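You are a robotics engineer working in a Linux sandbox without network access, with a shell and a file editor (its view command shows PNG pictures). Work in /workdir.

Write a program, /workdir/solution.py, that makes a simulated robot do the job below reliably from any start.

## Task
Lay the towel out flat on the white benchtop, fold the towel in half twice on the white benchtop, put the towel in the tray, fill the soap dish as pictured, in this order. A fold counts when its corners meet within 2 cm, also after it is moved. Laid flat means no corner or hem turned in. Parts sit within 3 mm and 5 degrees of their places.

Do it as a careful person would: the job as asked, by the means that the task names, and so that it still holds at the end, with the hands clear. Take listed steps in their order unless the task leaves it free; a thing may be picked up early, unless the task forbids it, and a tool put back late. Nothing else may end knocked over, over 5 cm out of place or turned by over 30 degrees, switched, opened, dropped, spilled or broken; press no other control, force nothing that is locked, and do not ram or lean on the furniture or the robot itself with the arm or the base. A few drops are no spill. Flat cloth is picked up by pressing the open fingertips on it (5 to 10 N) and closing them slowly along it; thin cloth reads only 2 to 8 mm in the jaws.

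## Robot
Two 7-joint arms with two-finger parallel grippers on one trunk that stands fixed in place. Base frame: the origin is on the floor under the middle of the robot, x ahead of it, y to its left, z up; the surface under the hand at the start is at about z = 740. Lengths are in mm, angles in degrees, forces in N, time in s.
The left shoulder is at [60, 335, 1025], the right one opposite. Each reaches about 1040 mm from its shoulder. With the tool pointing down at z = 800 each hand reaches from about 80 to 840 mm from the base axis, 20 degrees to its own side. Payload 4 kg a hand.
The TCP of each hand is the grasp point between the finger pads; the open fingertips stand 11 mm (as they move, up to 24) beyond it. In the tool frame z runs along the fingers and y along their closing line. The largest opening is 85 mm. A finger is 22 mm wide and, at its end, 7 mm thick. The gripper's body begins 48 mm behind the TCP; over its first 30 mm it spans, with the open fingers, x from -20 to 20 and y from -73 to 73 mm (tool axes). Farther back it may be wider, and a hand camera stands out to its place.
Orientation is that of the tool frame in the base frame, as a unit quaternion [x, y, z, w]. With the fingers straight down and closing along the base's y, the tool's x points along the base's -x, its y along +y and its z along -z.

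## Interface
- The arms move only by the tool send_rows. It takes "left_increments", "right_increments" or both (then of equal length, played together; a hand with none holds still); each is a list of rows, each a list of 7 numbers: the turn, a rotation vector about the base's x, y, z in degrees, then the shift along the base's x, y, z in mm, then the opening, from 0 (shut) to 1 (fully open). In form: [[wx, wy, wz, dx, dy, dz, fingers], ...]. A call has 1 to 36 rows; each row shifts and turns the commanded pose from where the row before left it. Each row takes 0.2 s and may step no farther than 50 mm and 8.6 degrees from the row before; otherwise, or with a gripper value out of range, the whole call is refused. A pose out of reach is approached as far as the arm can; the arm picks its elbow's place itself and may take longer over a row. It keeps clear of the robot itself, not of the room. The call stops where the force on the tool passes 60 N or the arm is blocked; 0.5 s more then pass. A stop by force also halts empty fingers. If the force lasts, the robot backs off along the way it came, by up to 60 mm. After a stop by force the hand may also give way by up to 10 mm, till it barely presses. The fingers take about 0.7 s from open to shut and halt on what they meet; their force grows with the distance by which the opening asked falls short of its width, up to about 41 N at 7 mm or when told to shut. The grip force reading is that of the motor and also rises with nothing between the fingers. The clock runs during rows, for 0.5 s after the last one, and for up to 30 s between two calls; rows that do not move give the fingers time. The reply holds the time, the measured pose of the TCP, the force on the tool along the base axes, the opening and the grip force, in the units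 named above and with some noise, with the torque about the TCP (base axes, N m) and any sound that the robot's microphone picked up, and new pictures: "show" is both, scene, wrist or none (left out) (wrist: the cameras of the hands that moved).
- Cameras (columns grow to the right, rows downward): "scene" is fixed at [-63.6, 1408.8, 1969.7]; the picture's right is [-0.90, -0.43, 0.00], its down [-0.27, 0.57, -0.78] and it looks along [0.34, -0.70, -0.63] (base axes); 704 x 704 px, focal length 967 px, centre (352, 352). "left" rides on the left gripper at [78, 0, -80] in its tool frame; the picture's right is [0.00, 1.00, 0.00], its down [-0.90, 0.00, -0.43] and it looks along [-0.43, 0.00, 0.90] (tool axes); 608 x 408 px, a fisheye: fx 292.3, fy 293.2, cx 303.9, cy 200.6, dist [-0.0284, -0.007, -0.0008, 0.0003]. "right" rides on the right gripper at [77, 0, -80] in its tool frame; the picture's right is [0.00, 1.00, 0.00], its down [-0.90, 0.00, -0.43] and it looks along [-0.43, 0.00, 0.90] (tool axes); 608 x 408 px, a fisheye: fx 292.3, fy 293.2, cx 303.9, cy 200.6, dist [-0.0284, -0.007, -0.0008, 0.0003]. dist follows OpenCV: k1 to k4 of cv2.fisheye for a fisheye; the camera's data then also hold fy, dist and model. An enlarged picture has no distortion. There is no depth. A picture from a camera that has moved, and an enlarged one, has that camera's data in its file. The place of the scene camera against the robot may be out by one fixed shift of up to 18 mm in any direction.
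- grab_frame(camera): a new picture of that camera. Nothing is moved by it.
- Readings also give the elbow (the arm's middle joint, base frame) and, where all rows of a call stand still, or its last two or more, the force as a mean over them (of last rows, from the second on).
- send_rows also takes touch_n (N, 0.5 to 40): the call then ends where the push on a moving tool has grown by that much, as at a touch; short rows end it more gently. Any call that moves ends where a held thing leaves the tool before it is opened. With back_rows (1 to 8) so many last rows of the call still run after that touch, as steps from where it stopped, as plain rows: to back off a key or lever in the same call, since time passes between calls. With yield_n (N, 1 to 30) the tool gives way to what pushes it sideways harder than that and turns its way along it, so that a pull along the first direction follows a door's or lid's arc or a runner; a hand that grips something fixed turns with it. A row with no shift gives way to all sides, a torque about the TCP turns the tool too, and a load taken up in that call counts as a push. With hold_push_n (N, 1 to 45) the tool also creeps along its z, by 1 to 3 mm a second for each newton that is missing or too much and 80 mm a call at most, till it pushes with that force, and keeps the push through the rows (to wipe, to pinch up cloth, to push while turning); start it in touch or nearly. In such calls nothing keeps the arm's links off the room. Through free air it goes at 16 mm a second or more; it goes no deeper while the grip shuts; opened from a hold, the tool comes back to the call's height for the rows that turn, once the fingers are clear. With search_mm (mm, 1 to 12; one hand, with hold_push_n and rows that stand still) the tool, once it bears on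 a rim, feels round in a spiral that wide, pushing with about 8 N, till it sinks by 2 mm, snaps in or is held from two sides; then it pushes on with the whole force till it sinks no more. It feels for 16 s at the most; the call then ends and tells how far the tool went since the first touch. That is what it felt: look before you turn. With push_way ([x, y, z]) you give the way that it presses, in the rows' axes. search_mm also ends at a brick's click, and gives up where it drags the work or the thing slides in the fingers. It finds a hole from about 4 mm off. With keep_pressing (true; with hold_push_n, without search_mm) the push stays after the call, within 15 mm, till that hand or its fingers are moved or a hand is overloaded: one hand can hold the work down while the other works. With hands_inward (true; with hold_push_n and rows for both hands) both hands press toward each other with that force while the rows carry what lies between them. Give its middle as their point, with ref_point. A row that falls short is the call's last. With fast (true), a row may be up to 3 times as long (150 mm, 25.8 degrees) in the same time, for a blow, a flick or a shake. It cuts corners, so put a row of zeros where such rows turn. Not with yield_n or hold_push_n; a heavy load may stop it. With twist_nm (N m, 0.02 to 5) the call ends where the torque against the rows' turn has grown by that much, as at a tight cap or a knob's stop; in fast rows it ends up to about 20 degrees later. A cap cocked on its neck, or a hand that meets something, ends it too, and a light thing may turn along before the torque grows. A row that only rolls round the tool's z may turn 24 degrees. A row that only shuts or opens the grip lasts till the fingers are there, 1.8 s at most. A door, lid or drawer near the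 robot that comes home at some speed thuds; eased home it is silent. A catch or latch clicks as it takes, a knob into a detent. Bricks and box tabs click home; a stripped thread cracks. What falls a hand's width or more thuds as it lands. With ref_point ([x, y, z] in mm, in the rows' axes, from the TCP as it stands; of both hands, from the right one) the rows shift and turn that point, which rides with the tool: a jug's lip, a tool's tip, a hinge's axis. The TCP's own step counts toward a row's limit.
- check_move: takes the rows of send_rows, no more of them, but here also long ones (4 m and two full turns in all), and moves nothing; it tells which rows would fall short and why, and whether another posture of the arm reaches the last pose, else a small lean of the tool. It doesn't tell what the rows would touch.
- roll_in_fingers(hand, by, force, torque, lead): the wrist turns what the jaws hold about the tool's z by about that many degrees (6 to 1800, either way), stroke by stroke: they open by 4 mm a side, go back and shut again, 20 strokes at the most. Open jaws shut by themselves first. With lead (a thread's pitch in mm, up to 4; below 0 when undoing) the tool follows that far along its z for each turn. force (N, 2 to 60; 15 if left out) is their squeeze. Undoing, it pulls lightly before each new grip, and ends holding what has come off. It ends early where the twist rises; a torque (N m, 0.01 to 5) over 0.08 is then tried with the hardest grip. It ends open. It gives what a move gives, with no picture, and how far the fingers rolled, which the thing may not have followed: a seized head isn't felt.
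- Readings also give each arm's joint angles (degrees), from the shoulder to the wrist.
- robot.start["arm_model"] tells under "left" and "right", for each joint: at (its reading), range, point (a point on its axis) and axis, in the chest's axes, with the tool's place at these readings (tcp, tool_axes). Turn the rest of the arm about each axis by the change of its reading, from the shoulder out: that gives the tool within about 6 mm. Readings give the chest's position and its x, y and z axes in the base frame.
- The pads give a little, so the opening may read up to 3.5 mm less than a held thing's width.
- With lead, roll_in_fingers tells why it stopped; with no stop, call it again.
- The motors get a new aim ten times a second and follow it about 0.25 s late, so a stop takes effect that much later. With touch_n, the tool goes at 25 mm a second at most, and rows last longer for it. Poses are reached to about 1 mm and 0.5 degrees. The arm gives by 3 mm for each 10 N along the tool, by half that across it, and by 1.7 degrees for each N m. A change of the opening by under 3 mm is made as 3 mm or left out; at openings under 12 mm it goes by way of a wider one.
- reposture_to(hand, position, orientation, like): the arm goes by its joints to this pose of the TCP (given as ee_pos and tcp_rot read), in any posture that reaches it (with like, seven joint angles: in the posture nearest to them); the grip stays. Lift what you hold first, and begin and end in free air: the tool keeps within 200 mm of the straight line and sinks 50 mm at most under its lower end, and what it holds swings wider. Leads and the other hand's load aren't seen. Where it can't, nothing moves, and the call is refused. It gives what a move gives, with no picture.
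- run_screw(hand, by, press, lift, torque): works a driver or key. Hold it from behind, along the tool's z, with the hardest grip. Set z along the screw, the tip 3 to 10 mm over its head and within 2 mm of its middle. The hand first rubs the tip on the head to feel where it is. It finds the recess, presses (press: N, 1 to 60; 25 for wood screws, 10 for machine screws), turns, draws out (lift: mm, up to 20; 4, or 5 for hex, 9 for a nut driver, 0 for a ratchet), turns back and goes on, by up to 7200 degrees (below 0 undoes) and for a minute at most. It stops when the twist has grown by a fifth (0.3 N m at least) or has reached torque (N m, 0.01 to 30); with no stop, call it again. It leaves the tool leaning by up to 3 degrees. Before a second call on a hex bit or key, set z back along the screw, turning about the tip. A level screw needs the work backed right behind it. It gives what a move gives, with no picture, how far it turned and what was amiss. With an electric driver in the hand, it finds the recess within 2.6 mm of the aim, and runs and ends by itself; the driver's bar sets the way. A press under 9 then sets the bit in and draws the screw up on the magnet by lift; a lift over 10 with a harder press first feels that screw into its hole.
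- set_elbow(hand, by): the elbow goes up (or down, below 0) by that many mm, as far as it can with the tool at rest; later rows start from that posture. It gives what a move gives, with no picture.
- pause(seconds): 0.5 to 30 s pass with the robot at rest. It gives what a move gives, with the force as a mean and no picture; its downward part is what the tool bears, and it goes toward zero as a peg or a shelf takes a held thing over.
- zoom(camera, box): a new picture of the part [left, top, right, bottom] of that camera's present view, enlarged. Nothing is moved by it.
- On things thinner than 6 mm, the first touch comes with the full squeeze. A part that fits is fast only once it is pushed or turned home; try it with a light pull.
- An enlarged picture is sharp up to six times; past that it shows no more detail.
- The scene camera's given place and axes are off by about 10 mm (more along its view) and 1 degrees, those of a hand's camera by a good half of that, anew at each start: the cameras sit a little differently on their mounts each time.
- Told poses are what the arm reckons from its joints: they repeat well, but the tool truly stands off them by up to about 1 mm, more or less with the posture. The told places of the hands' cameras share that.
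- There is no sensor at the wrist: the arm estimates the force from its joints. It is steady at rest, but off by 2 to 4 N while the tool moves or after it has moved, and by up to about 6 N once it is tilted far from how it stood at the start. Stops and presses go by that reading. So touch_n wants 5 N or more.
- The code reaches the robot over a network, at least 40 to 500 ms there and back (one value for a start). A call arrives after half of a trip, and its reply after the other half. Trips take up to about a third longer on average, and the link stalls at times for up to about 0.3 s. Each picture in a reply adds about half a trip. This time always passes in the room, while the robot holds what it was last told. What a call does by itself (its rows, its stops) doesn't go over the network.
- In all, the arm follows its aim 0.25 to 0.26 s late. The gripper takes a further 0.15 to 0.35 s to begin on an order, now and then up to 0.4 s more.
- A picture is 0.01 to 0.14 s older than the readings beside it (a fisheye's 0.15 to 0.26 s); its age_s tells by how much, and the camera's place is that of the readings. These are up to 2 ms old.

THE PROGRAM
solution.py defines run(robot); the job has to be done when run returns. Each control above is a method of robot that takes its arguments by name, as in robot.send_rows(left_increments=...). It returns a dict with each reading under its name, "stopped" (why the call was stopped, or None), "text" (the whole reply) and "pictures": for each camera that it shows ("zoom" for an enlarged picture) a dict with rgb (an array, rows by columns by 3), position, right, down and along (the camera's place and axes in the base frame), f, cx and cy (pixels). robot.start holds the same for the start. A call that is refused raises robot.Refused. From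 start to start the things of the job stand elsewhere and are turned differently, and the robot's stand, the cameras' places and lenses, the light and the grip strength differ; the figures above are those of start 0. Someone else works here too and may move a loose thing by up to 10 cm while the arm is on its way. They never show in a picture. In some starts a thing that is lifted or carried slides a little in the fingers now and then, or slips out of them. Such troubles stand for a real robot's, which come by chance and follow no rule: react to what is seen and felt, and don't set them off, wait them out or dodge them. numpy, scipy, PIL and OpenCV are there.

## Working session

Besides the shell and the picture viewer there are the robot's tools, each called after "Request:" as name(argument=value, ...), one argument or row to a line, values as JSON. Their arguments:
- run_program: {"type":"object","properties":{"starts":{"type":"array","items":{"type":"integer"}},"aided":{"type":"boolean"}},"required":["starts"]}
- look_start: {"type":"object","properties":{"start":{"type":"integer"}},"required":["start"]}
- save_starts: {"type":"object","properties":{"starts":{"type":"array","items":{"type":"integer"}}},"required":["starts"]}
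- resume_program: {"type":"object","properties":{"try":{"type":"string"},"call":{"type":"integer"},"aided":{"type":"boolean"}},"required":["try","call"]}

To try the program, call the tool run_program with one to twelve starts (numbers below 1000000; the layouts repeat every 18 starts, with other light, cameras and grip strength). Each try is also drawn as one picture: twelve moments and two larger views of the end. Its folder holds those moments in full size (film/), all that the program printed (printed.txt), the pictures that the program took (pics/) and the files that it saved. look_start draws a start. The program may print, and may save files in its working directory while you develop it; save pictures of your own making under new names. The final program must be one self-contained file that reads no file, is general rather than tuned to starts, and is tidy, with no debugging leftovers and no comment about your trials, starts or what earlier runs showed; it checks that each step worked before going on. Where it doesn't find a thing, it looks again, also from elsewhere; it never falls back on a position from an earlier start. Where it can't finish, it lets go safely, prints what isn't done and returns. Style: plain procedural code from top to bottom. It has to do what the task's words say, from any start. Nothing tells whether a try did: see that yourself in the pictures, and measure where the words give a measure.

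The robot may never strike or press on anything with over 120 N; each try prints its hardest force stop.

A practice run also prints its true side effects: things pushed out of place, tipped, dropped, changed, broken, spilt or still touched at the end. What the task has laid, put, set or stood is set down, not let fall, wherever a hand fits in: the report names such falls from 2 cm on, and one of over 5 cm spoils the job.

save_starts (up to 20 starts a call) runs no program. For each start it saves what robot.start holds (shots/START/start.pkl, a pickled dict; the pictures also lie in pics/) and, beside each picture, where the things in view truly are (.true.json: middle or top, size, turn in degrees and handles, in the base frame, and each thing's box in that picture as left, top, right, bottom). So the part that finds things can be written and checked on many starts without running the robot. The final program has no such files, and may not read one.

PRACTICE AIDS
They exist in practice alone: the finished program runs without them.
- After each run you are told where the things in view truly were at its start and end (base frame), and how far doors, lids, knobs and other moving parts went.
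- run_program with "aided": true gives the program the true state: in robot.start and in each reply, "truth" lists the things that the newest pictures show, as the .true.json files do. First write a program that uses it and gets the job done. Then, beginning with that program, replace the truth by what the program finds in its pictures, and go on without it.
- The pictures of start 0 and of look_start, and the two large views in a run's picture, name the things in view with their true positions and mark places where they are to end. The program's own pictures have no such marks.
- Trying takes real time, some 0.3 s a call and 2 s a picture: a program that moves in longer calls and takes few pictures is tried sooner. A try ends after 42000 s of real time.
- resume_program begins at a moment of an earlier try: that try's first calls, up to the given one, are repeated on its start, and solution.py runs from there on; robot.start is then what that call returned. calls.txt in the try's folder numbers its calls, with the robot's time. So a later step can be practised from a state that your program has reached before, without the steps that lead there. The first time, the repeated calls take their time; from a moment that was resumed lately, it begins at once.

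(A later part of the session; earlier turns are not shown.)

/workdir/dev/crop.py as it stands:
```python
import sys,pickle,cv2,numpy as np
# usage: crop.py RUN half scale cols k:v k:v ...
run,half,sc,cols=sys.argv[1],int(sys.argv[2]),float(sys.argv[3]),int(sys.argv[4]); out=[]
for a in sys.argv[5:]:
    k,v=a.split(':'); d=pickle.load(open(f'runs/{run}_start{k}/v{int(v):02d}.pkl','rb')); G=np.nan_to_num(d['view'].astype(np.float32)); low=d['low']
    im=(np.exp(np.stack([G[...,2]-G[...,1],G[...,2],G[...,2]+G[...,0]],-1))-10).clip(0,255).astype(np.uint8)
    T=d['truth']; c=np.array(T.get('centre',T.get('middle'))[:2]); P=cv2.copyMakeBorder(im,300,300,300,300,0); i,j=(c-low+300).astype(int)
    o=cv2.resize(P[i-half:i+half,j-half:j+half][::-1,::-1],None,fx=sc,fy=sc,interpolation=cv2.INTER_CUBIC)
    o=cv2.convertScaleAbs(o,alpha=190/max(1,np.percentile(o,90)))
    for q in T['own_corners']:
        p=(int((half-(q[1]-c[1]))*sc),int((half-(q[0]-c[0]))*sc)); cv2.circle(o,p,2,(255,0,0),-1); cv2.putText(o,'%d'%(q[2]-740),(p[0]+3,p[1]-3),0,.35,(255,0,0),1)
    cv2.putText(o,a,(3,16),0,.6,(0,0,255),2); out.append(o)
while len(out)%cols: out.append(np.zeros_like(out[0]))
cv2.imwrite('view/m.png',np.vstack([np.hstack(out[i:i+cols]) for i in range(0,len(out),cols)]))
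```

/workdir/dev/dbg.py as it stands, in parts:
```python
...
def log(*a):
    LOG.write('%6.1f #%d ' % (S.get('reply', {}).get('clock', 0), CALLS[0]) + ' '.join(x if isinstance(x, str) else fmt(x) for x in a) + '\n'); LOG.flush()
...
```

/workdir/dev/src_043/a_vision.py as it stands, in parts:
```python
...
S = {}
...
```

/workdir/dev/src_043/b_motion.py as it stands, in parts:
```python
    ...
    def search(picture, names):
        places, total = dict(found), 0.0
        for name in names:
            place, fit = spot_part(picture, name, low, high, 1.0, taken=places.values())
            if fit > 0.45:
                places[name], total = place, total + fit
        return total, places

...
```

```bash
cd /workdir; sed -n '/^def turn_over/,/^def lies_square/p;/^def fold_lengthwise/,/^def /p' dev/src_037/d_towel.py; grep -n "SHORT_OF\|SHEAR\|LEAD" dev/src_037/a_vision.py; for k in 2 4 5 7 10 11 12 13 14 15 16 17; do echo == $k; grep -h "SNAP.*landed44\|pinch.*36" runs/043_start$k/log.txt | grep -B1 landed44 | grep -v '^--' | cut -c1-260; done
```

```text
def turn_over(starts, goals, way, yaws, width, leans=None):
    """Pinch a hem with both hands, closing across it, and turn it over along way until the hands are at their goals."""
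    slanted = leans and {hand: leans[hand] - way * 3 * (hand == 'right') for hand in HANDS}
    pinch({hand: (starts[hand] + way * (4 + width / 2), yaws[hand], width, way * (width / 2 - 4)) for hand in HANDS},
          20, slanted)
    starts = {hand: tip_of(hand)[:2] for hand in HANDS}
    top = 0.45 * length(goals['left'] - starts['left']) + 10

    def station(hand, share, height):
        lean = leans[hand] + way * 10 * share if leans else vec(0, 0)
        place = starts[hand] + (goals[hand] - starts[hand]) * share
        return (*hand_pose(hand, vec(*place, height), yaws[hand], lean, level=not leans), None)

    for arc, step in ((((0.04, 40), (0.25, 0.8 * top), (0.5, top)), 25), (((0.75, 0.7 * top), (0.95, 38), (1, 18)), 20)):
        move({hand: [station(hand, *point) for point in arc] for hand in HANDS}, step)
        check_holds(HANDS)
    grip(HANDS, width - 2, rows=5, rest=1)
    move({hand: [(pose(hand)[0] - pose(hand)[1].apply([0, 0, 60]), None, None)] for hand in HANDS}, 12)
    move({hand: [(pose(hand)[0] + vec(-40, 40 * SIDE[hand], 50), None, None)] for hand in HANDS})


def lies_square(towel):
def fold_lengthwise(towel):
    """Turn the near hem over onto the far one."""
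    corners = sorted((corner['point'] for corner in four_corners(towel)), key=lambda point: point[0])
    near, far = (sorted(pair, key=lambda point: point[1]) for pair in (corners[:2], corners[2:]))
    hem, far_hem = unit(near[1] - near[0]), unit(far[1] - far[0])
    way, half = -across(far_hem), length(near[1] - near[0]) / 2 - 18
    starts = {hand: np.mean(near, 0) + hem * SIDE[hand] * half for hand in HANDS}
    goals = {hand: np.mean(far, 0) + far_hem * (SIDE[hand] * half - SHEAR) - way * SHORT_OF['first'] for hand in HANDS}
    turn_over(starts, goals, way, {hand: yaw_to_close(hand, starts[hand], way) for hand in HANDS}, PINCH)


def folding_leans(middle):
17:SHORT_OF = {'first': 45.0, 'left': 43.0, 'right': 39.0}
18:SHEAR = 10.0  # The first fold is laid this far aside: the outer layer of the second has the longer way round.
== 2
 364.8 #141 pinch ({left:((377,33.9),93.0,36,(14.0,0.72)) right:((401,-329),273,36,(14.0,0.72))},20,None) -> None L(392,31.3,2.57) w7.2 F(-5,-1,10) R(413,-328,2.69) w6.0 F(-4,0,13)
 369.1 #144 SNAP 0 landed44 ((627,-345,757),(594,43.0,752),(644,59.0,745),(671,-329,747)) 0.48 L(608,30.8,19.3) w4.4 F(0,-2,2) R(627,-332,19.6) w4.0 F(0,0,1) (17.5,56.1,-27.0,73.8,35.1,51.6,33.0) (-28.1,58.1,-51.1,89.1,56.8,51.8,51.7)
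 653.0 #244 pinch ({left:((365,30.8),86.6,36,(14.0,-0.83)) right:((354,-316),267,36,(14.0,-0.83))},20,None) -> None L(380,28.4,2.58) w6.8 F(-4,0,11) R(367,-317,2.49) w6.4 F(-4,0,12)
 658.1 #247 SNAP 1 landed44 ((617,-361,743),(637,35.0,744),(587,22.0,757),(556,-360,753)) 0.50 L(591,-0.17,18.5) w6.0 F(0,0,2) R(572,-346,18.0) w6.0 F(-1,-1,1) (16.4,58.7,-36.4,73.4,43.9,55.1,31.3) (-27.7,49.7,-41.7,101,51.5,40.6,45.8)
== 4
 275.8 #99 pinch ({left:((320,93.9),91.8,36,(14.0,0.45)) right:((337,-266),272,36,(14.0,0.45))},20,None) -> None L(333,92.7,2.49) w6.0 F(-3,0,12) R(349,-265,2.99) w6.4 F(-4,1,13)
 281.2 #102 SNAP 0 landed44 ((557,-286,757),(532,100,753),(588,120,743),(607,-272,745)) 0.51 L(545,88.8,18.9) w3.6 F(0,0,1) R(556,-271,19.2) w3.6 F(0,1,0) (10.7,48.9,-30.5,93.5,42.0,42.7,25.8) (7.5,40.1,0.20,105,1.90,27.3,82.8)
 937.5 #302 pinch ({left:((322,109),89.9,36,(14.0,-0.04)) right:((323,-251),270,36,(14.0,-0.04))},20,None) -> None L(336,108,2.74) w4.0 F(-2,-2,11) R(335,-251,2.89) w6.0 F(-5,1,10)
 942.4 #305 SNAP 1 landed44 ((543,-278,756),(536,109,753),(590,126,743),(592,-265,746)) 0.51 L(544,97.0,18.6) w4.0 F(0,-3,1) R(544,-263,18.9) w5.6 F(-1,1,0) (6.2,50.1,-36.0,94.5,46.8,44.0,25.4) (-22.8,52.1,-51.0,105,61.7,46.0,29.6)
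== 5
 216.4 #90 pinch ({left:((270,57.8),90.5,36,(14.0,0.11)) right:((272,-304),270,36,(14.0,0.11))},20,None) -> None L(282,58.0,3.0) w4.3 F(-3,1,11) R(287,-302,4.2) w4.3 F(-4,0,12)
 220.9 #93 SNAP 0 landed44 ((540,66.0,743),(544,-325,743),(501,-340,754),(480,47.0,755)) 0.48 L(497,39.4,17.9) w3.5 F(0,-1,1) R(500,-322,18.4) w4.3 F(-2,0,0) (19.4,47.0,-27.9,96.8,41.0,40.5,19.4) (-43.1,78.4,-88.7,115,88.0,81.1,18.4)
== 7
 250.6 #106 pinch ({left:((418,188),91.1,36,(14.0,0.27)) right:((419,-175),271,36,(14.0,0.27))},20,None) -> None L(432,187,2.98) w2.7 F(-1,0,11) R(433,-174,2.48) w6.5 F(-5,4,12)
 255.2 #109 SNAP 0 landed44 ((684,201,743),(698,-188,743),(647,-204,758),(634,185,754)) 0.49 L(640,175,19.1) w2.4 F(0,-2,0) R(647,-187,19.7) w3.5 F(2,3,-2) (0.00,53.9,-29.9,80.9,36.8,47.2,46.8) (-0.70,53.7,-28.6,80.6,35.3,46.4,51.5)
== 10
 655.9 #258 pinch ({left:((363,129),89.5,36,(14.0,-0.11)) right:((363,-224),270,36,(14.0,-0.11))},20,None) -> None L(377,128,2.47) w7.6 F(-1,1,12) R(377,-225,3.1) w4.2 F(0,1,12)
 660.6 #261 SNAP 0 landed44 ((594,128,759),(578,-252,752),(640,-252,743),(635,143,743)) 0.50 L(595,111,18.9) w4.2 F(0,0,1) R(593,-242,19.0) w4.2 F(0,0,0) (17.3,48.3,-11.4,86.4,18.5,39.9,52.4) (-1.80,45.6,-19.2,95.4,27.0,35.4,57.3)
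== 11
 350.4 #123 pinch ({left:((370,134),90.8,36,(14.0,0.18)) right:((374,-226),271,36,(14.0,0.18))},20,None) -> None L(384,133,2.41) w5.2 F(-3,0,12) R(388,-225,2.81) w5.2 F(-7,2,13)
 356.3 #126 SNAP 0 landed44 ((634,159,749),(646,-230,744),(601,-245,757),(582,149,753)) 0.48 L(597,134,18.2) w5.2 F(0,0,0) R(603,-226,18.5) w5.2 F(-1,1,0) (5.3,50.9,-28.7,87.7,38.0,43.6,38.6) (1.00,46.6,-17.7,92.6,24.9,36.8,58.9)
 574.1 #193 pinch ({left:((374,140),89.0,36,(14.0,-0.24)) right:((372,-221),269,36,(14.0,-0.24))},20,None) -> None L(387,138,2.54) w4.0 F(-3,1,12) R(385,-220,2.81) w5.2 F(-5,0,12)
 579.1 #196 SNAP 1 landed44 ((644,-239,743),(638,149,745),(589,141,753),(580,-255,752)) 0.50 L(602,122,19.4) w4.0 F(0,0,1) R(595,-239,19.1) w4.8 F(-1,1,0) (10.5,49.9,-21.2,85.8,29.1,42.3,46.5) (0.80,45.4,-15.4,94.3,21.5,35.6,61.0)
== 12
 390.5 #154 pinch ({left:((374,12.3),92.6,36,(14.0,0.64)) right:((379,-337),273,36,(14.0,0.64))},20,None) -> None L(387,11.2,2.58) w6.6 F(-4,2,12) R(391,-336,2.39) w6.3 F(-3,0,12)
 395.0 #157 SNAP 0 landed44 ((576,29.0,753),(592,-356,753),(652,-348,743),(632,48.0,743)) 0.51 L(590,10.4,18.4) w3.8 F(0,0,3) R(605,-339,19.0) w3.8 F(0,0,0) (21.4,54.8,-23.9,75.7,32.9,49.6,31.5) (-10.4,45.4,-14.8,94.4,18.3,34.5,78.8)
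== 13
 345.4 #160 pinch ({left:((371,14.7),91.6,36,(14.0,0.39)) right:((386,-348),272,36,(14.0,0.39))},20,None) -> None L(385,12.5,2.53) w4.4 F(-2,0,11) R(400,-347,3.4) w4.4 F(-2,1,12)
 350.5 #163 SNAP 0 landed44 ((637,26.0,743),(656,-358,743),(607,-376,756),(583,19.0,753)) 0.48 L(598,3.9,19.0) w4.4 F(0,-1,1) R(609,-360,19.0) w4.4 F(-1,-1,0) (19.1,57.4,-29.8,72.3,37.8,53.4,30.7) (-17.9,47.4,-23.7,93.2,28.7,37.2,71.9)
== 14
 210.5 #88 pinch ({left:((318,76.2),94.0,36,(14.0,0.98)) right:((349,-286),274,36,(14.0,0.98))},20,None) -> None L(332,77.2,2.45) w3.5 F(-5,1,13) R(362,-285,2.69) w5.9 F(-1,0,11)
 215.7 #91 SNAP 0 landed44 ((587,97.0,743),(619,-287,743),(573,-311,757),(532,75.0,754)) 0.47 L(549,69.5,19.4) w2.9 F(-1,0,2) R(574,-293,19.6) w4.0 F(1,0,0) (11.8,50.6,-32.2,90.3,42.6,45.3,22.4) (-3.8,42.4,-12.2,101,16.6,30.6,75.7)
 844.2 #301 pinch ({left:((302,70.6),91.4,36,(14.0,0.35)) right:((313,-280),271,36,(14.0,0.35))},20,None) -> None L(316,68.8,2.76) w8.4 F(-7,2,12) R(326,-280,2.36) w7.9 F(-4,0,13)
 848.8 #304 SNAP 2 landed44 ((573,104,743),(583,-292,746),(540,-296,758),(525,83.0,750)) 0.51 L(532,69.0,17.8) w5.9 F(-2,0,0) R(541,-281,18.5) w5.9 F(-1,0,0) (13.5,48.7,-30.0,94.0,42.0,42.2,23.7) (-25.6,51.6,-51.2,107,63.4,44.7,31.3)
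== 15
 285.1 #110 pinch ({left:((365,214),89.7,36,(14.0,-0.06)) right:((361,-138),270,36,(14.0,-0.06))},20,None) -> None L(379,214,2.54) w4.0 F(-3,-1,12) R(374,-137,3.3) w7.2 F(-2,0,11)
 289.9 #113 SNAP 0 landed44 ((630,235,743),(628,-162,743),(584,-169,755),(575,215,753)) 0.51 L(589,198,18.6) w4.0 F(-1,0,1) R(587,-152,19.5) w6.4 F(-1,-1,3) (-2.80,48.5,-29.7,94.1,39.5,39.8,43.5) (7.7,47.6,-21.1,91.4,30.2,39.2,45.6)
 594.9 #219 pinch ({left:((376,224),89.1,36,(14.0,-0.23)) right:((370,-134),269,36,(14.0,-0.23))},20,None) -> None L(390,223,3.2) w5.2 F(-1,-1,11) R(383,-133,3.0) w5.2 F(-4,1,12)
 599.8 #222 SNAP 1 landed44 ((647,-158,744),(642,233,745),(602,222,757),(582,-169,753)) 0.50 L(604,206,18.9) w5.2 F(0,0,0) R(598,-151,19.1) w5.2 F(1,-1,2) (-9.7,53.2,-40.8,91.0,49.1,46.4,39.7) (10.0,48.0,-17.0,88.9,25.1,39.6,49.5)
 758.6 #275 pinch ({left:((388,232),88.3,36,(14.0,-0.43)) right:((369,-130),268,36,(14.0,-0.43))},20,None) -> None L(404,229,3.1) w6.0 F(0,-1,10) R(384,-130,3.1) w3.6 F(-1,-1,12)
 763.6 #278 SNAP 2 landed44 ((607,231,757),(584,-159,753),(643,-151,743),(651,237,743)) 0.49 L(609,214,19.4) w5.6 F(0,0,0) R(598,-148,19.8) w3.6 F(0,0,2) (-11.4,53.9,-42.4,90.7,50.8,46.9,40.6) (7.2,49.1,-22.3,88.3,30.3,41.3,44.8)
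== 16
 270.9 #109 pinch ({left:((251,124),91.7,36,(14.0,0.41)) right:((258,-226),272,36,(14.0,0.41))},20,None) -> None L(265,123,2.53) w4.4 F(-3,1,12) R(271,-225,4.2) w5.2 F(-6,2,12)
 276.4 #112 SNAP 0 landed44 ((521,144,743),(526,-253,743),(477,-266,748),(470,124,751)) 0.49 L(476,107,19.6) w4.4 F(-1,0,2) R(485,-241,17.5) w5.2 F(0,1,0) (14.6,41.4,-24.4,108,40.2,32.6,21.6) (-20.0,47.8,-50.0,115,65.1,41.3,19.9)
== 17
 362.5 #123 pinch ({left:((350,11.6),91.7,36,(14.0,0.42)) right:((357,-337),272,36,(14.0,0.42))},20,None) -> None L(364,10.1,2.68) w6.5 F(-4,-1,11) R(370,-335,2.57) w7.3 F(-4,0,12)
 368.5 #126 SNAP 0 landed44 ((611,25.0,744),(630,-371,743),(572,-382,753),(563,1.00,754)) 0.50 L(574,-11.3,17.8) w6.0 F(-1,-1,2) R(585,-360,18.3) w3.9 F(0,0,0) (22.2,55.9,-27.7,75.1,36.5,51.7,27.9) (-0.10,42.3,5.9,99.6,-9.7,30.4,104)
```

```bash
cd /workdir && python - <<'EOF'
import cv2,numpy as np
L=[(2,0),(2,1),(4,0),(4,1),(5,0),(7,0),(10,0),(11,0),(11,1),(12,0),(15,0),(15,1)]
I=[cv2.imread(f'runs/043_start{k}/s{n:02d}.jpg') for k,n in L]
cv2.imwrite('view/a.png',np.vstack([np.hstack(I[i:i+4]) for i in range(0,12,4)]))
EOF
python dev/crop.py 043 230 1 4 2:8 2:17 4:5 4:22 5:4 7:4 10:17 11:6 11:12 12:8 15:5 15:14 14:4 16:5 17:7 13:4
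```

```text
(no output)
```

View /workdir/view/a.png

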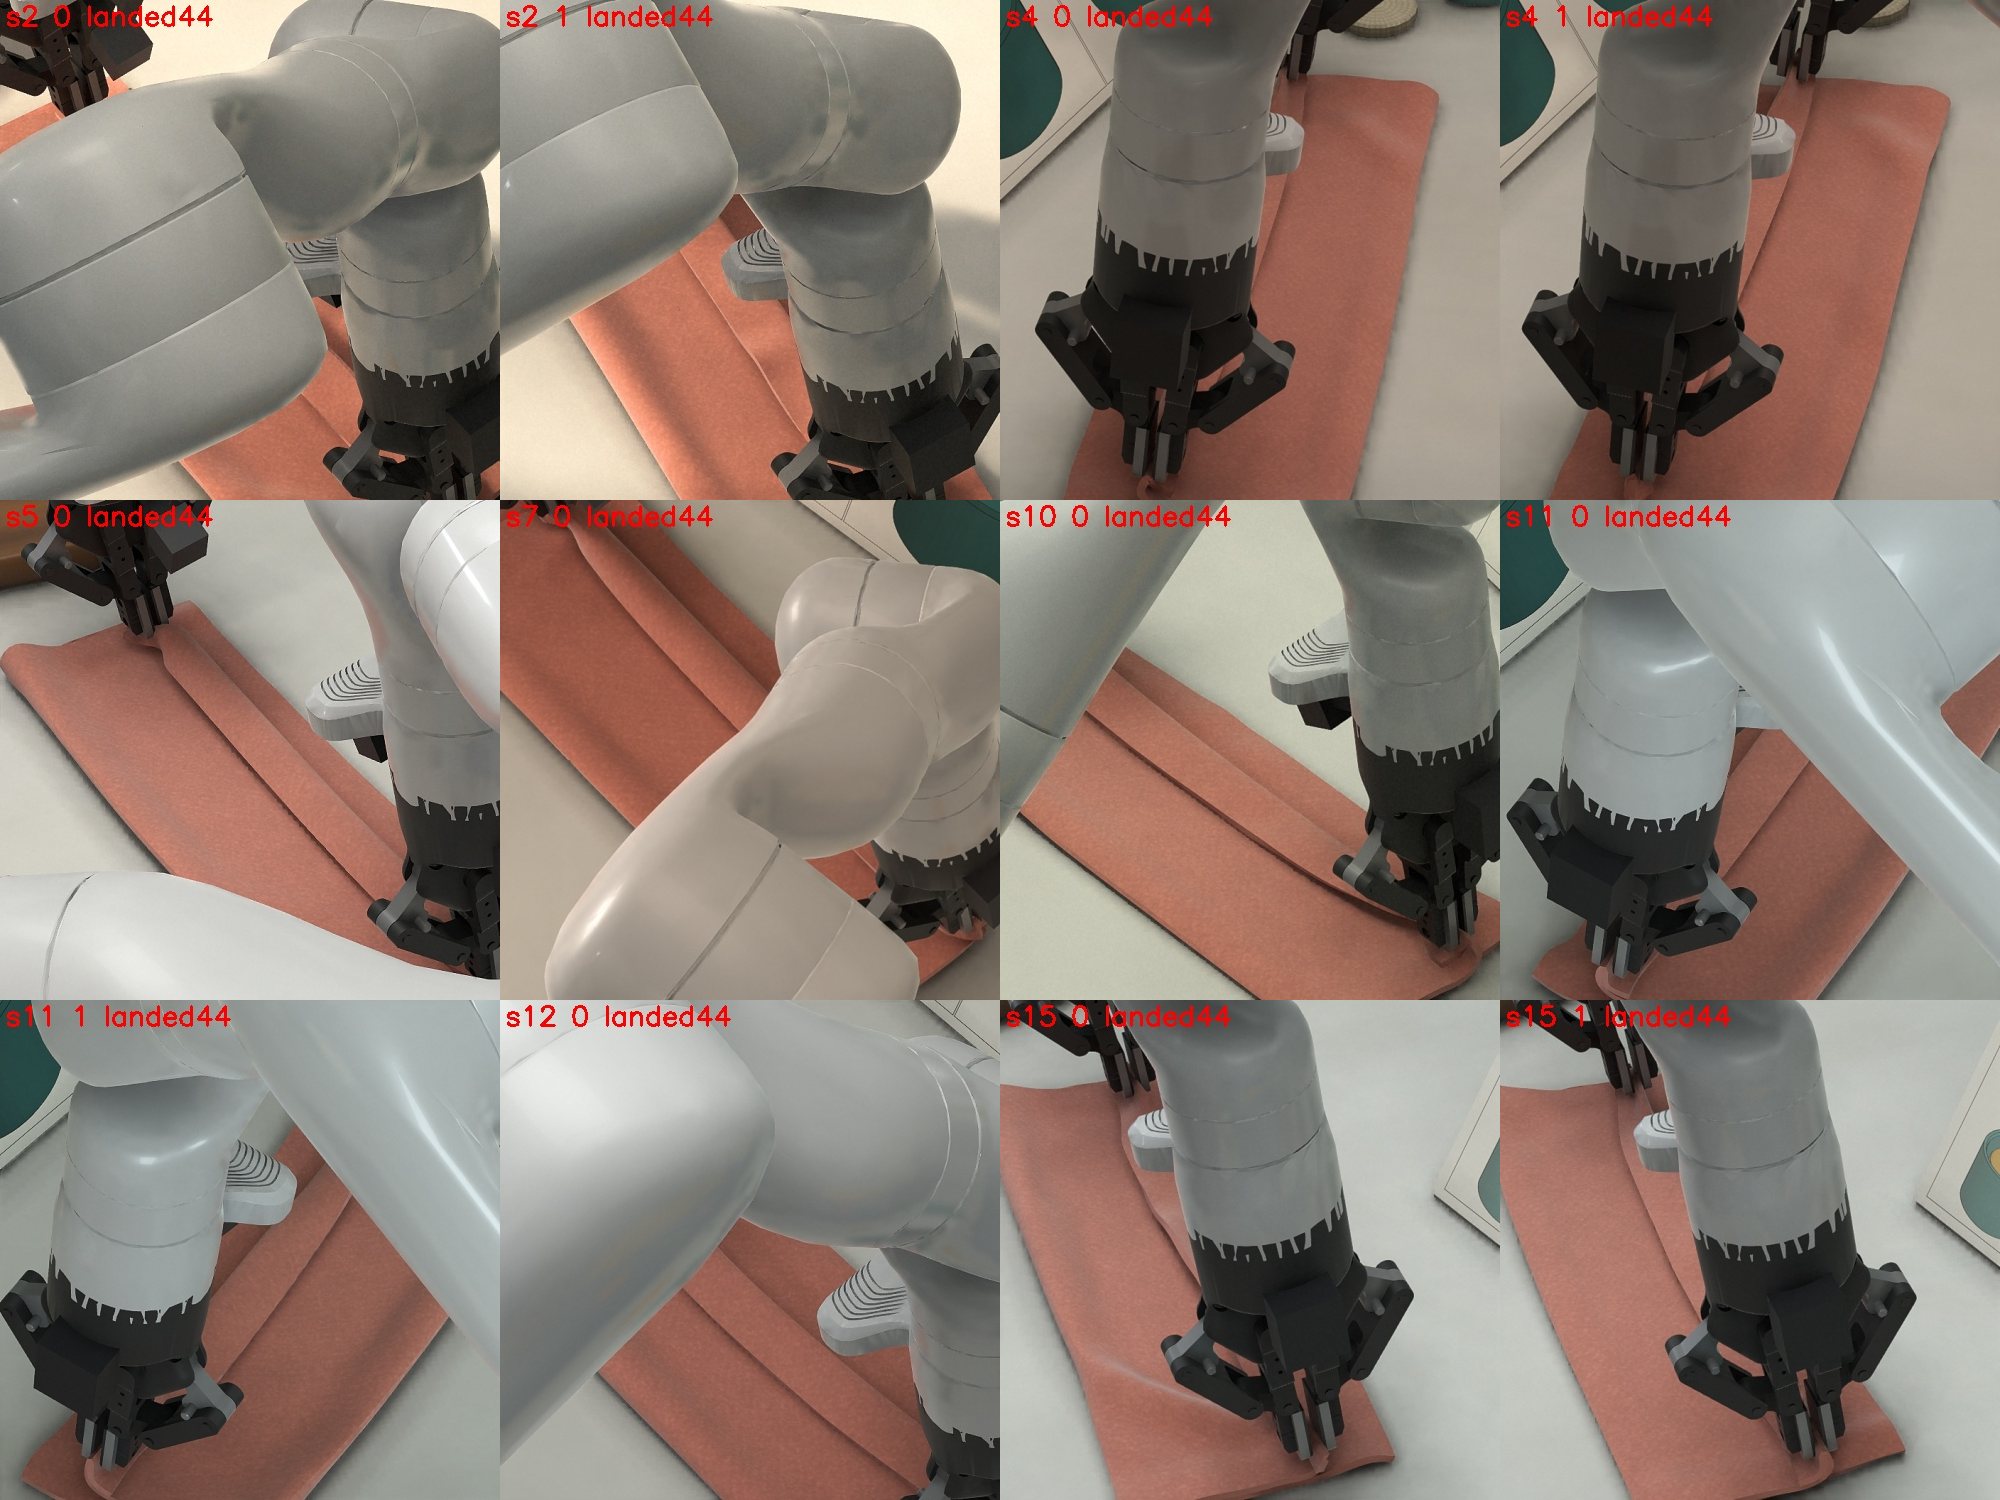

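View /workdir/view/m.png

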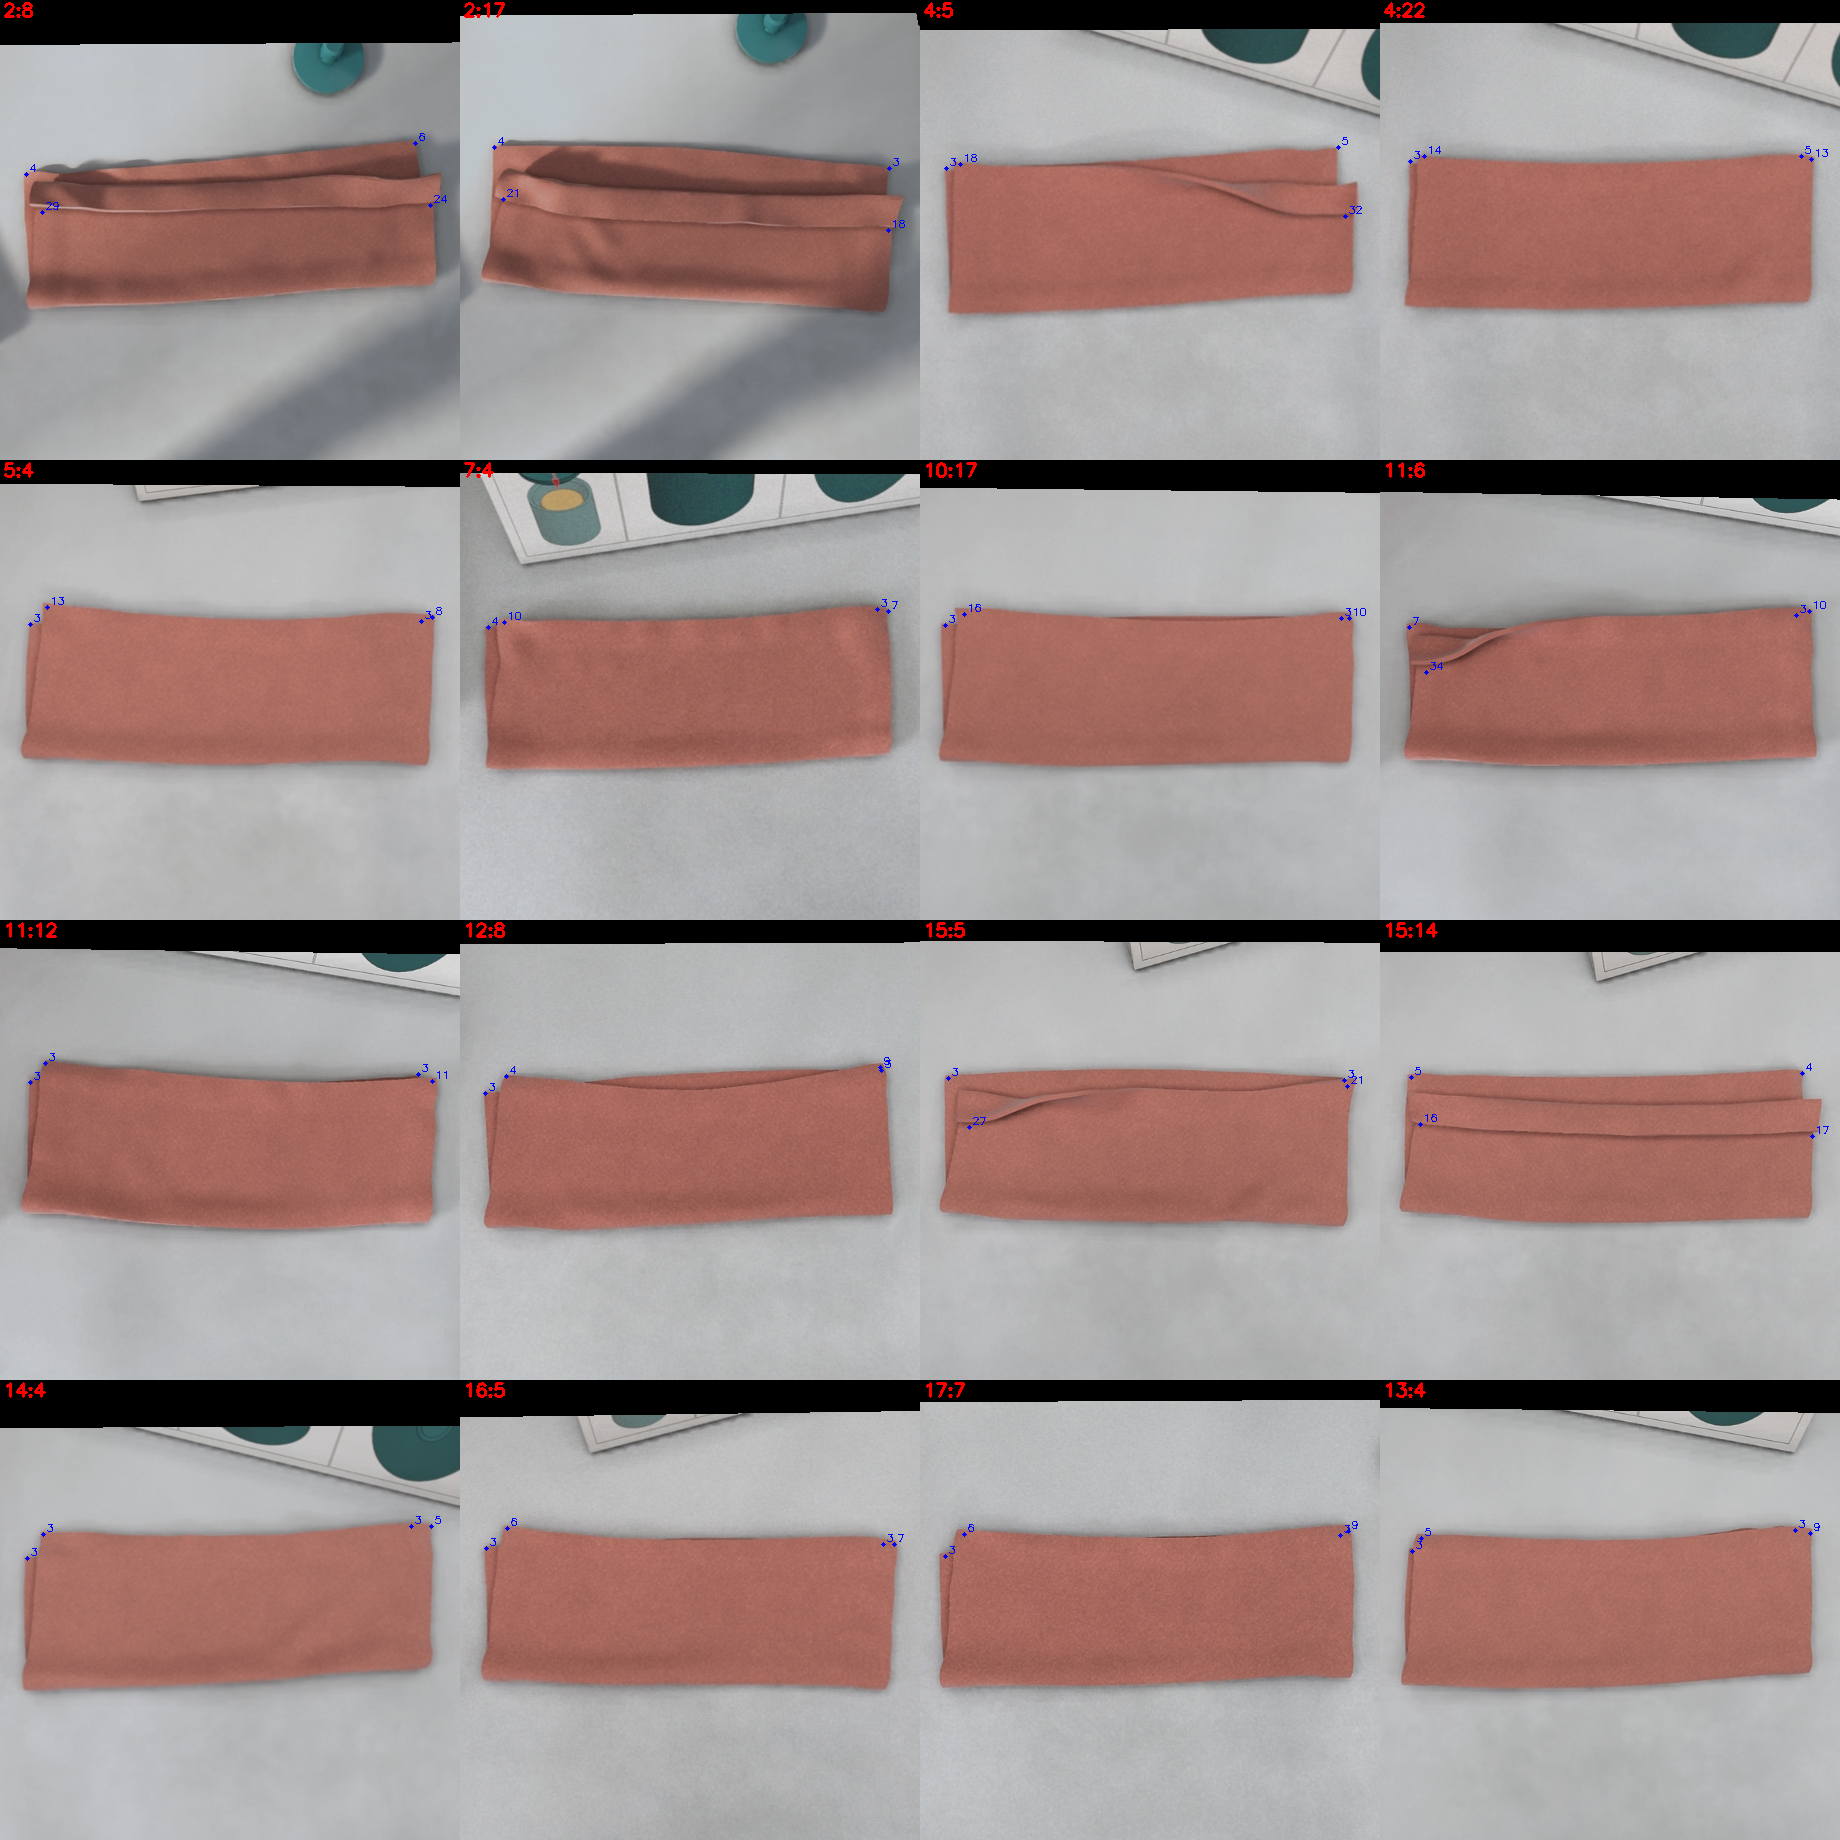

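```bash
cd /workdir && cat > dev/f1.py <<'EOF'
import sys,re,glob,numpy as np
np.set_printoptions(suppress=True,precision=0,linewidth=220)
def corners(l): return np.array(eval(re.search(r'(\(\(.*?\)\))',l.split('true')[-1] if 'VIEW' in l else l).group(1)),float)
def hand(l,h): return np.array(eval(re.search(r' %s(\([-\d.,]+\)) w'%h,l).group(1)))
for run in sys.argv[1:]:
  for d in sorted(glob.glob('runs/%s*'%run)):
    L=open(d+'/log.txt').read().split('\n')
    for i,l in enumerate(L):
        if '> fold_lengthwise' not in l: continue
        v=[x for x in L[:i] if 'VIEW' in x][-1]; C=corners(v); seen=np.array([c[0] for c in eval(v[v.rindex(' ((('):])]) if ' (((' in v else None
        rest=L[i:]; p=next(x for x in rest if 'pinch' in x); after=corners(next(x for x in rest if 'VIEW' in x))
        sn=next((x for x in rest[:5] if 'SNAP' in x),None)
        o=np.argsort(C[:,0]); near=sorted(o[:2],key=lambda k:-C[k,1]); far=sorted(o[2:],key=lambda k:-C[k,1])
        out=d[5:]+' hems %.0f %.0f |'%(np.linalg.norm(C[near[0]]-C[near[1]]),np.linalg.norm(C[far[0]]-C[far[1]]))
        for h,n,f in zip('LR',near,far):
            e=lambda k: min(seen-C[k,:2],key=np.linalg.norm)
            out+=' %s side%.0f z%d err%s%s grip%s w%s'%(h,np.linalg.norm(C[n,:2]-C[f,:2]),C[n,2]-740,e(n),e(f),hand(p,h)[:2]-C[n,:2],re.search(r' %s\([-\d.,]+\) w(\S+)'%h,p).group(1))
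            if sn: S=corners(sn); out+=' land%s unroll%s'%(S[n,:2]-hand(sn,h)[:2],after[n,:2]-hand(sn,h)[:2])
            out+=' farmoved%s off%s |'%(after[f,:2]-C[f,:2],after[n,:2]-after[f,:2])
        print(re.sub(r'\s+',' ',out.replace('.]',']').replace('. ',' ').replace('[ ','[')))
EOF
python dev/f1.py 043 037
```

```text
043_start10 hems 387 395 | L side297 z3 err[0 3][1 3] grip[36 -16] w7.6 land[-1 17] unroll[51 13] farmoved[-3 1] off[11 -19] | R side294 z3 err[1 1][2 0] grip[37 18] w4.2 land[-15 -10] unroll[49 -19] farmoved[8 0] off[0 -8] |
043_start11 hems 395 388 | L side289 z5 err[2 2][6 3] grip[39 -17] w5.2 land[-15 15] unroll[-7 7] farmoved[1 -1] off[-45 -17] | R side294 z3 err[1 1][-1 -1] grip[36 20] w5.2 land[-2 -19] unroll[48 -16] farmoved[1 0] off[ 4 -13] |
043_start11 hems 398 387 | L side288 z4 err[2 -1][7 0] grip[37 -21] w4.0 land[-13 19] unroll[56 12] farmoved[1 1] off[19 -15] | R side290 z3 err[0 0][-2 -3] grip[35 19] w5.2 land[-15 -16] unroll[45 -14] farmoved[7 0] off[-7 -14] |
043_start12 hems 387 398 | L side283 z3 err[2 -2][0 -1] grip[38 -20] w6.6 land[-14 19] unroll[59 17] farmoved[1 -1] off[17 -21] | R side289 z5 err[-1 0][2 -1] grip[33 20] w6.3 land[-13 -17] unroll[53 -8] farmoved[8 1] off[3 1] |
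043_start13 hems 396 380 | L side290 z3 err[1 2][4 -0] grip[38 -18] w4.4 land[-15 15] unroll[53 13] farmoved[1 0] off[13 -9] | R side281 z3 err[0 -1][6 -2] grip[36 19] w4.4 land[-2 -16] unroll[47 -12] farmoved[14 -3] off[-3 -15] |
043_start14 hems 397 378 | L side297 z3 err[0 3][-1 -1] grip[37 -13] w3.5 land[-17 6] unroll[63 12] farmoved[-4 3] off[24 -16] | R side288 z9 err[-1 -1][0 -3] grip[32 20] w5.9 land[-1 -18] unroll[46 -14] farmoved[3 -4] off[ 0 -20] |
043_start14 hems 384 397 | L side291 z3 err[-3 1][1 0] grip[33 -18] w8.4 land[-7 14] unroll[48 15] farmoved[2 -2] off[ 5 -19] | R side293 z3 err[0 -1][-1 -1] grip[34 17] w7.9 land[-1 -15] unroll[44 -13] farmoved[-1 0] off[1 -2] |
043_start15 hems 384 397 | L side288 z3 err[1 1][2 1] grip[37 -17] w4.0 land[-14 17] unroll[-7 15] farmoved[1 -1] off[-49 -21] | R side289 z4 err[0 -3][2 -3] grip[35 16] w7.2 land[-3 -17] unroll[36 -13] farmoved[1 0] off[-6 -3] |
043_start15 hems 391 390 | L side288 z3 err[1 2][6 1] grip[36 -18] w5.2 land[-2 16] unroll[-8 18] farmoved[1 0] off[-47 -9] | R side293 z3 err[2 -1][2 2] grip[37 17] w5.2 land[-16 -18] unroll[-14 -17] farmoved[8 -1] off[-63 -10] |
043_start15 hems 398 387 | L side283 z3 err[0 0][3 3] grip[37 -21] w6.0 land[-2 17] unroll[53 11] farmoved[1 1] off[11 -13] | R side294 z6 err[0 0][1 -1] grip[38 17] w3.6 land[-14 -11] unroll[50 -13] farmoved[5 -1] off[ 3 -10] |
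043_start16 hems 385 398 | L side286 z12 err[-3 2][0 0] grip[34 -16] w4.4 land[-6 17] unroll[67 17] farmoved[6 -1] off[20 -21] | R side291 z3 err[1 1][2 -2] grip[35 21] w5.2 land[-8 -25] unroll[42 -22] farmoved[0 0] off[ 0 -11] |
043_start17 hems 383 393 | L side279 z3 err[-5 1][4 4] grip[31 -18] w6.5 land[-11 12] unroll[59 16] farmoved[-1 1] off[22 -19] | R side291 z3 err[3 -1][5 -2] grip[38 20] w7.3 land[-13 -22] unroll[51 -19] farmoved[9 -1] off[4 -8] |
043_start2 hems 398 387 | L side292 z3 err[0 1][4 0] grip[38 -19] w7.2 land[-14 12] unroll[-3 12] farmoved[-3 2] off[-38 -16] | R side290 z3 err[0 -1][1 0] grip[33 19] w6.0 land[ 0 -13] unroll[-15 -13] farmoved[5 -1] off[-62 -15] |
043_start2 hems 379 399 | L side291 z3 err[-2 3][0 -0] grip[34 -19] w6.8 land[-4 22] unroll[-3 25] farmoved[3 -1] off[-52 -9] | R side279 z3 err[-4 -1][1 1] grip[31 15] w6.4 land[-16 -14] unroll[-15 -14] farmoved[6 2] off[-62 1] |
043_start4 hems 398 387 | L side291 z3 err[-1 -2][-2 -2] grip[35 -20] w6.0 land[-13 11] unroll[47 17] farmoved[-1 3] off[ 4 -14] | R side286 z3 err[0 1][-3 1] grip[33 20] w6.4 land[ 1 -15] unroll[-16 -8] farmoved[7 -2] off[-69 -7] |
043_start4 hems 395 387 | L side289 z5 err[-3 -1][-4 -3] grip[33 -20] w4.0 land[-8 12] unroll[51 15] farmoved[-2 3] off[ 5 -14] | R side288 z3 err[0 -1][-2 1] grip[34 16] w6.0 land[-1 -15] unroll[48 -12] farmoved[6 -1] off[-3 -10] |
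043_start5 hems 396 383 | L side293 z3 err[0 1][0 -1] grip[34 -17] w4.3 land[-17 8] unroll[61 10] farmoved[0 3] off[17 -17] | R side291 z3 err[0 -1][2 0] grip[36 19] w4.3 land[ 1 -18] unroll[48 -14] farmoved[2 -5] off[ 4 -11] |
043_start7 hems 397 387 | L side286 z3 err[-1 1][0 -2] grip[35 -17] w2.7 land[-6 10] unroll[49 10] farmoved[1 0] off[ 5 -16] | R side290 z3 err[-1 -1][2 1] grip[35 19] w6.5 land[ 0 -17] unroll[53 -12] farmoved[14 -2] off[-2 -11] |
037_start0 hems 398 389 | L side291 z3 err[0 1][1 0] grip[36 -18] w5.2 farmoved[1 0] off[ 3 -12] | R side290 z3 err[0 0][2 1] grip[35 20] w6.0 farmoved[3 0] off[-75 -6] |
037_start0 hems 397 381 | L side290 z3 err[-1 0][-1 -1] grip[36 -18] w6.0 farmoved[0 4] off[ 1 -13] | R side287 z3 err[-1 -1][4 -3] grip[33 20] w6.0 farmoved[6 -3] off[-3 -14] |
037_start1 hems 394 390 | L side295 z3 err[0 2][1 2] grip[37 -19] w4.8 farmoved[-3 4] off[ 7 -14] | R side291 z7 err[0 -1][2 0] grip[36 17] w5.6 farmoved[4 0] off[-3 -7] |
037_start12 hems 389 392 | L side291 z3 err[2 -1][1 -1] grip[38 -20] w5.9 farmoved[0 -1] off[ 5 -12] | R side290 z6 err[-1 -1][-2 -2] grip[33 17] w5.9 farmoved[1 -1] off[-1 -5] |
037_start16 hems 377 399 | L side294 z3 err[-1 3][0 1] grip[34 -17] w3.6 farmoved[0 0] off[-7 -15] | R side280 z3 err[-1 -1][0 2] grip[35 17] w4.0 farmoved[4 1] off[2 7] |
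037_start16 hems 394 379 | L side290 z6 err[-1 2][2 -1] grip[35 -17] w6.4 farmoved[-1 6] off[ 2 -12] | R side288 z3 err[1 -2][3 -2] grip[35 18] w5.2 farmoved[6 -3] off[-3 -14] |
037_start2 hems 387 397 | L side288 z3 err[1 0][1 -0] grip[37 -19] w6.0 farmoved[-2 -1] off[11 -17] | R side292 z3 err[-1 -4][0 -1] grip[35 13] w6.4 farmoved[-1 -1] off[-3 -1] |
037_start3 hems 382 394 | L side290 z3 err[-5 3][-2 3] grip[33 -16] w6.5 farmoved[-1 0] off[-7 -19] | R side292 z5 err[-2 -1][3 -2] grip[33 18] w6.8 farmoved[0 -1] off[-14 0] |
037_start3 hems 396 380 | L side290 z5 err[-5 0][-1 0] grip[30 -19] w7.5 farmoved[-1 4] off[-8 -4] | R side285 z3 err[0 -4][6 -1] grip[35 14] w4.1 farmoved[6 -1] off[0 -9] |
037_start4 hems 397 383 | L side293 z3 err[-2 -1][-4 0] grip[34 -20] w8.4 farmoved[-10 9] off[ 6 -16] | R side287 z3 err[0 0][2 0] grip[35 20] w5.6 farmoved[5 -1] off[-3 -11] |
037_start5 hems 396 387 | L side285 z8 err[-2 3][-1 -5] grip[34 -15] w4.9 farmoved[2 1] off[ 5 -15] | R side290 z8 err[-1 0][4 1] grip[37 19] w4.1 farmoved[8 -2] off[-3 -11] |
037_start5 hems 395 381 | L side289 z7 err[-3 1][-1 -0] grip[33 -19] w5.9 farmoved[-2 5] off[ 4 -11] | R side284 z3 err[0 -2][3 -2] grip[36 17] w5.9 farmoved[7 0] off[-1 -13] |
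037_start6 hems 384 395 | L side283 z3 err[-4 1][1 -1] grip[33 -17] w3.9 farmoved[0 0] off[ 3 -17] | R side295 z4 err[1 -1][1 -2] grip[35 19] w6.3 farmoved[-2 -1] off[-5 1] |
037_start6 hems 395 380 | L side291 z3 err[0 1][5 1] grip[37 -21] w3.9 farmoved[1 1] off[10 -7] | R side287 z5 err[-2 -1][3 1] grip[34 17] w6.9 farmoved[3 -4] off[-2 -8] |
037_start7 hems 396 381 | L side295 z3 err[-1 0][-1 0] grip[36 -19] w6.5 farmoved[-2 0] off[4 -6] | R side280 z10 err[-2 -1][2 -2] grip[34 18] w5.7 farmoved[10 -5] off[-6 -9] |
037_start8 hems 383 397 | L side282 z3 err[1 -1][2 4] grip[37 -18] w5.6 farmoved[0 0] off[ 7 -18] | R side295 z3 err[4 0][2 -1] grip[42 18] w4.0 farmoved[2 0] off[2 0] |
037_start9 hems 397 380 | L side286 z3 err[1 -1][3 -2] grip[35 -24] w5.3 farmoved[1 -1] off[5 -2] | R side293 z7 err[-2 0][0 -1] grip[35 18] w4.8 farmoved[0 -3] off[ 0 -12] |
037_start9 hems 382 384 | L side282 z34 err[284 -4][2 0] grip[29 -7] w4.1 farmoved[0 0] off[ 0 -15] | R side296 z3 err[0 -2][-2 0] grip[37 15] w4.1 farmoved[-2 -4] off[-1 -11] |
```

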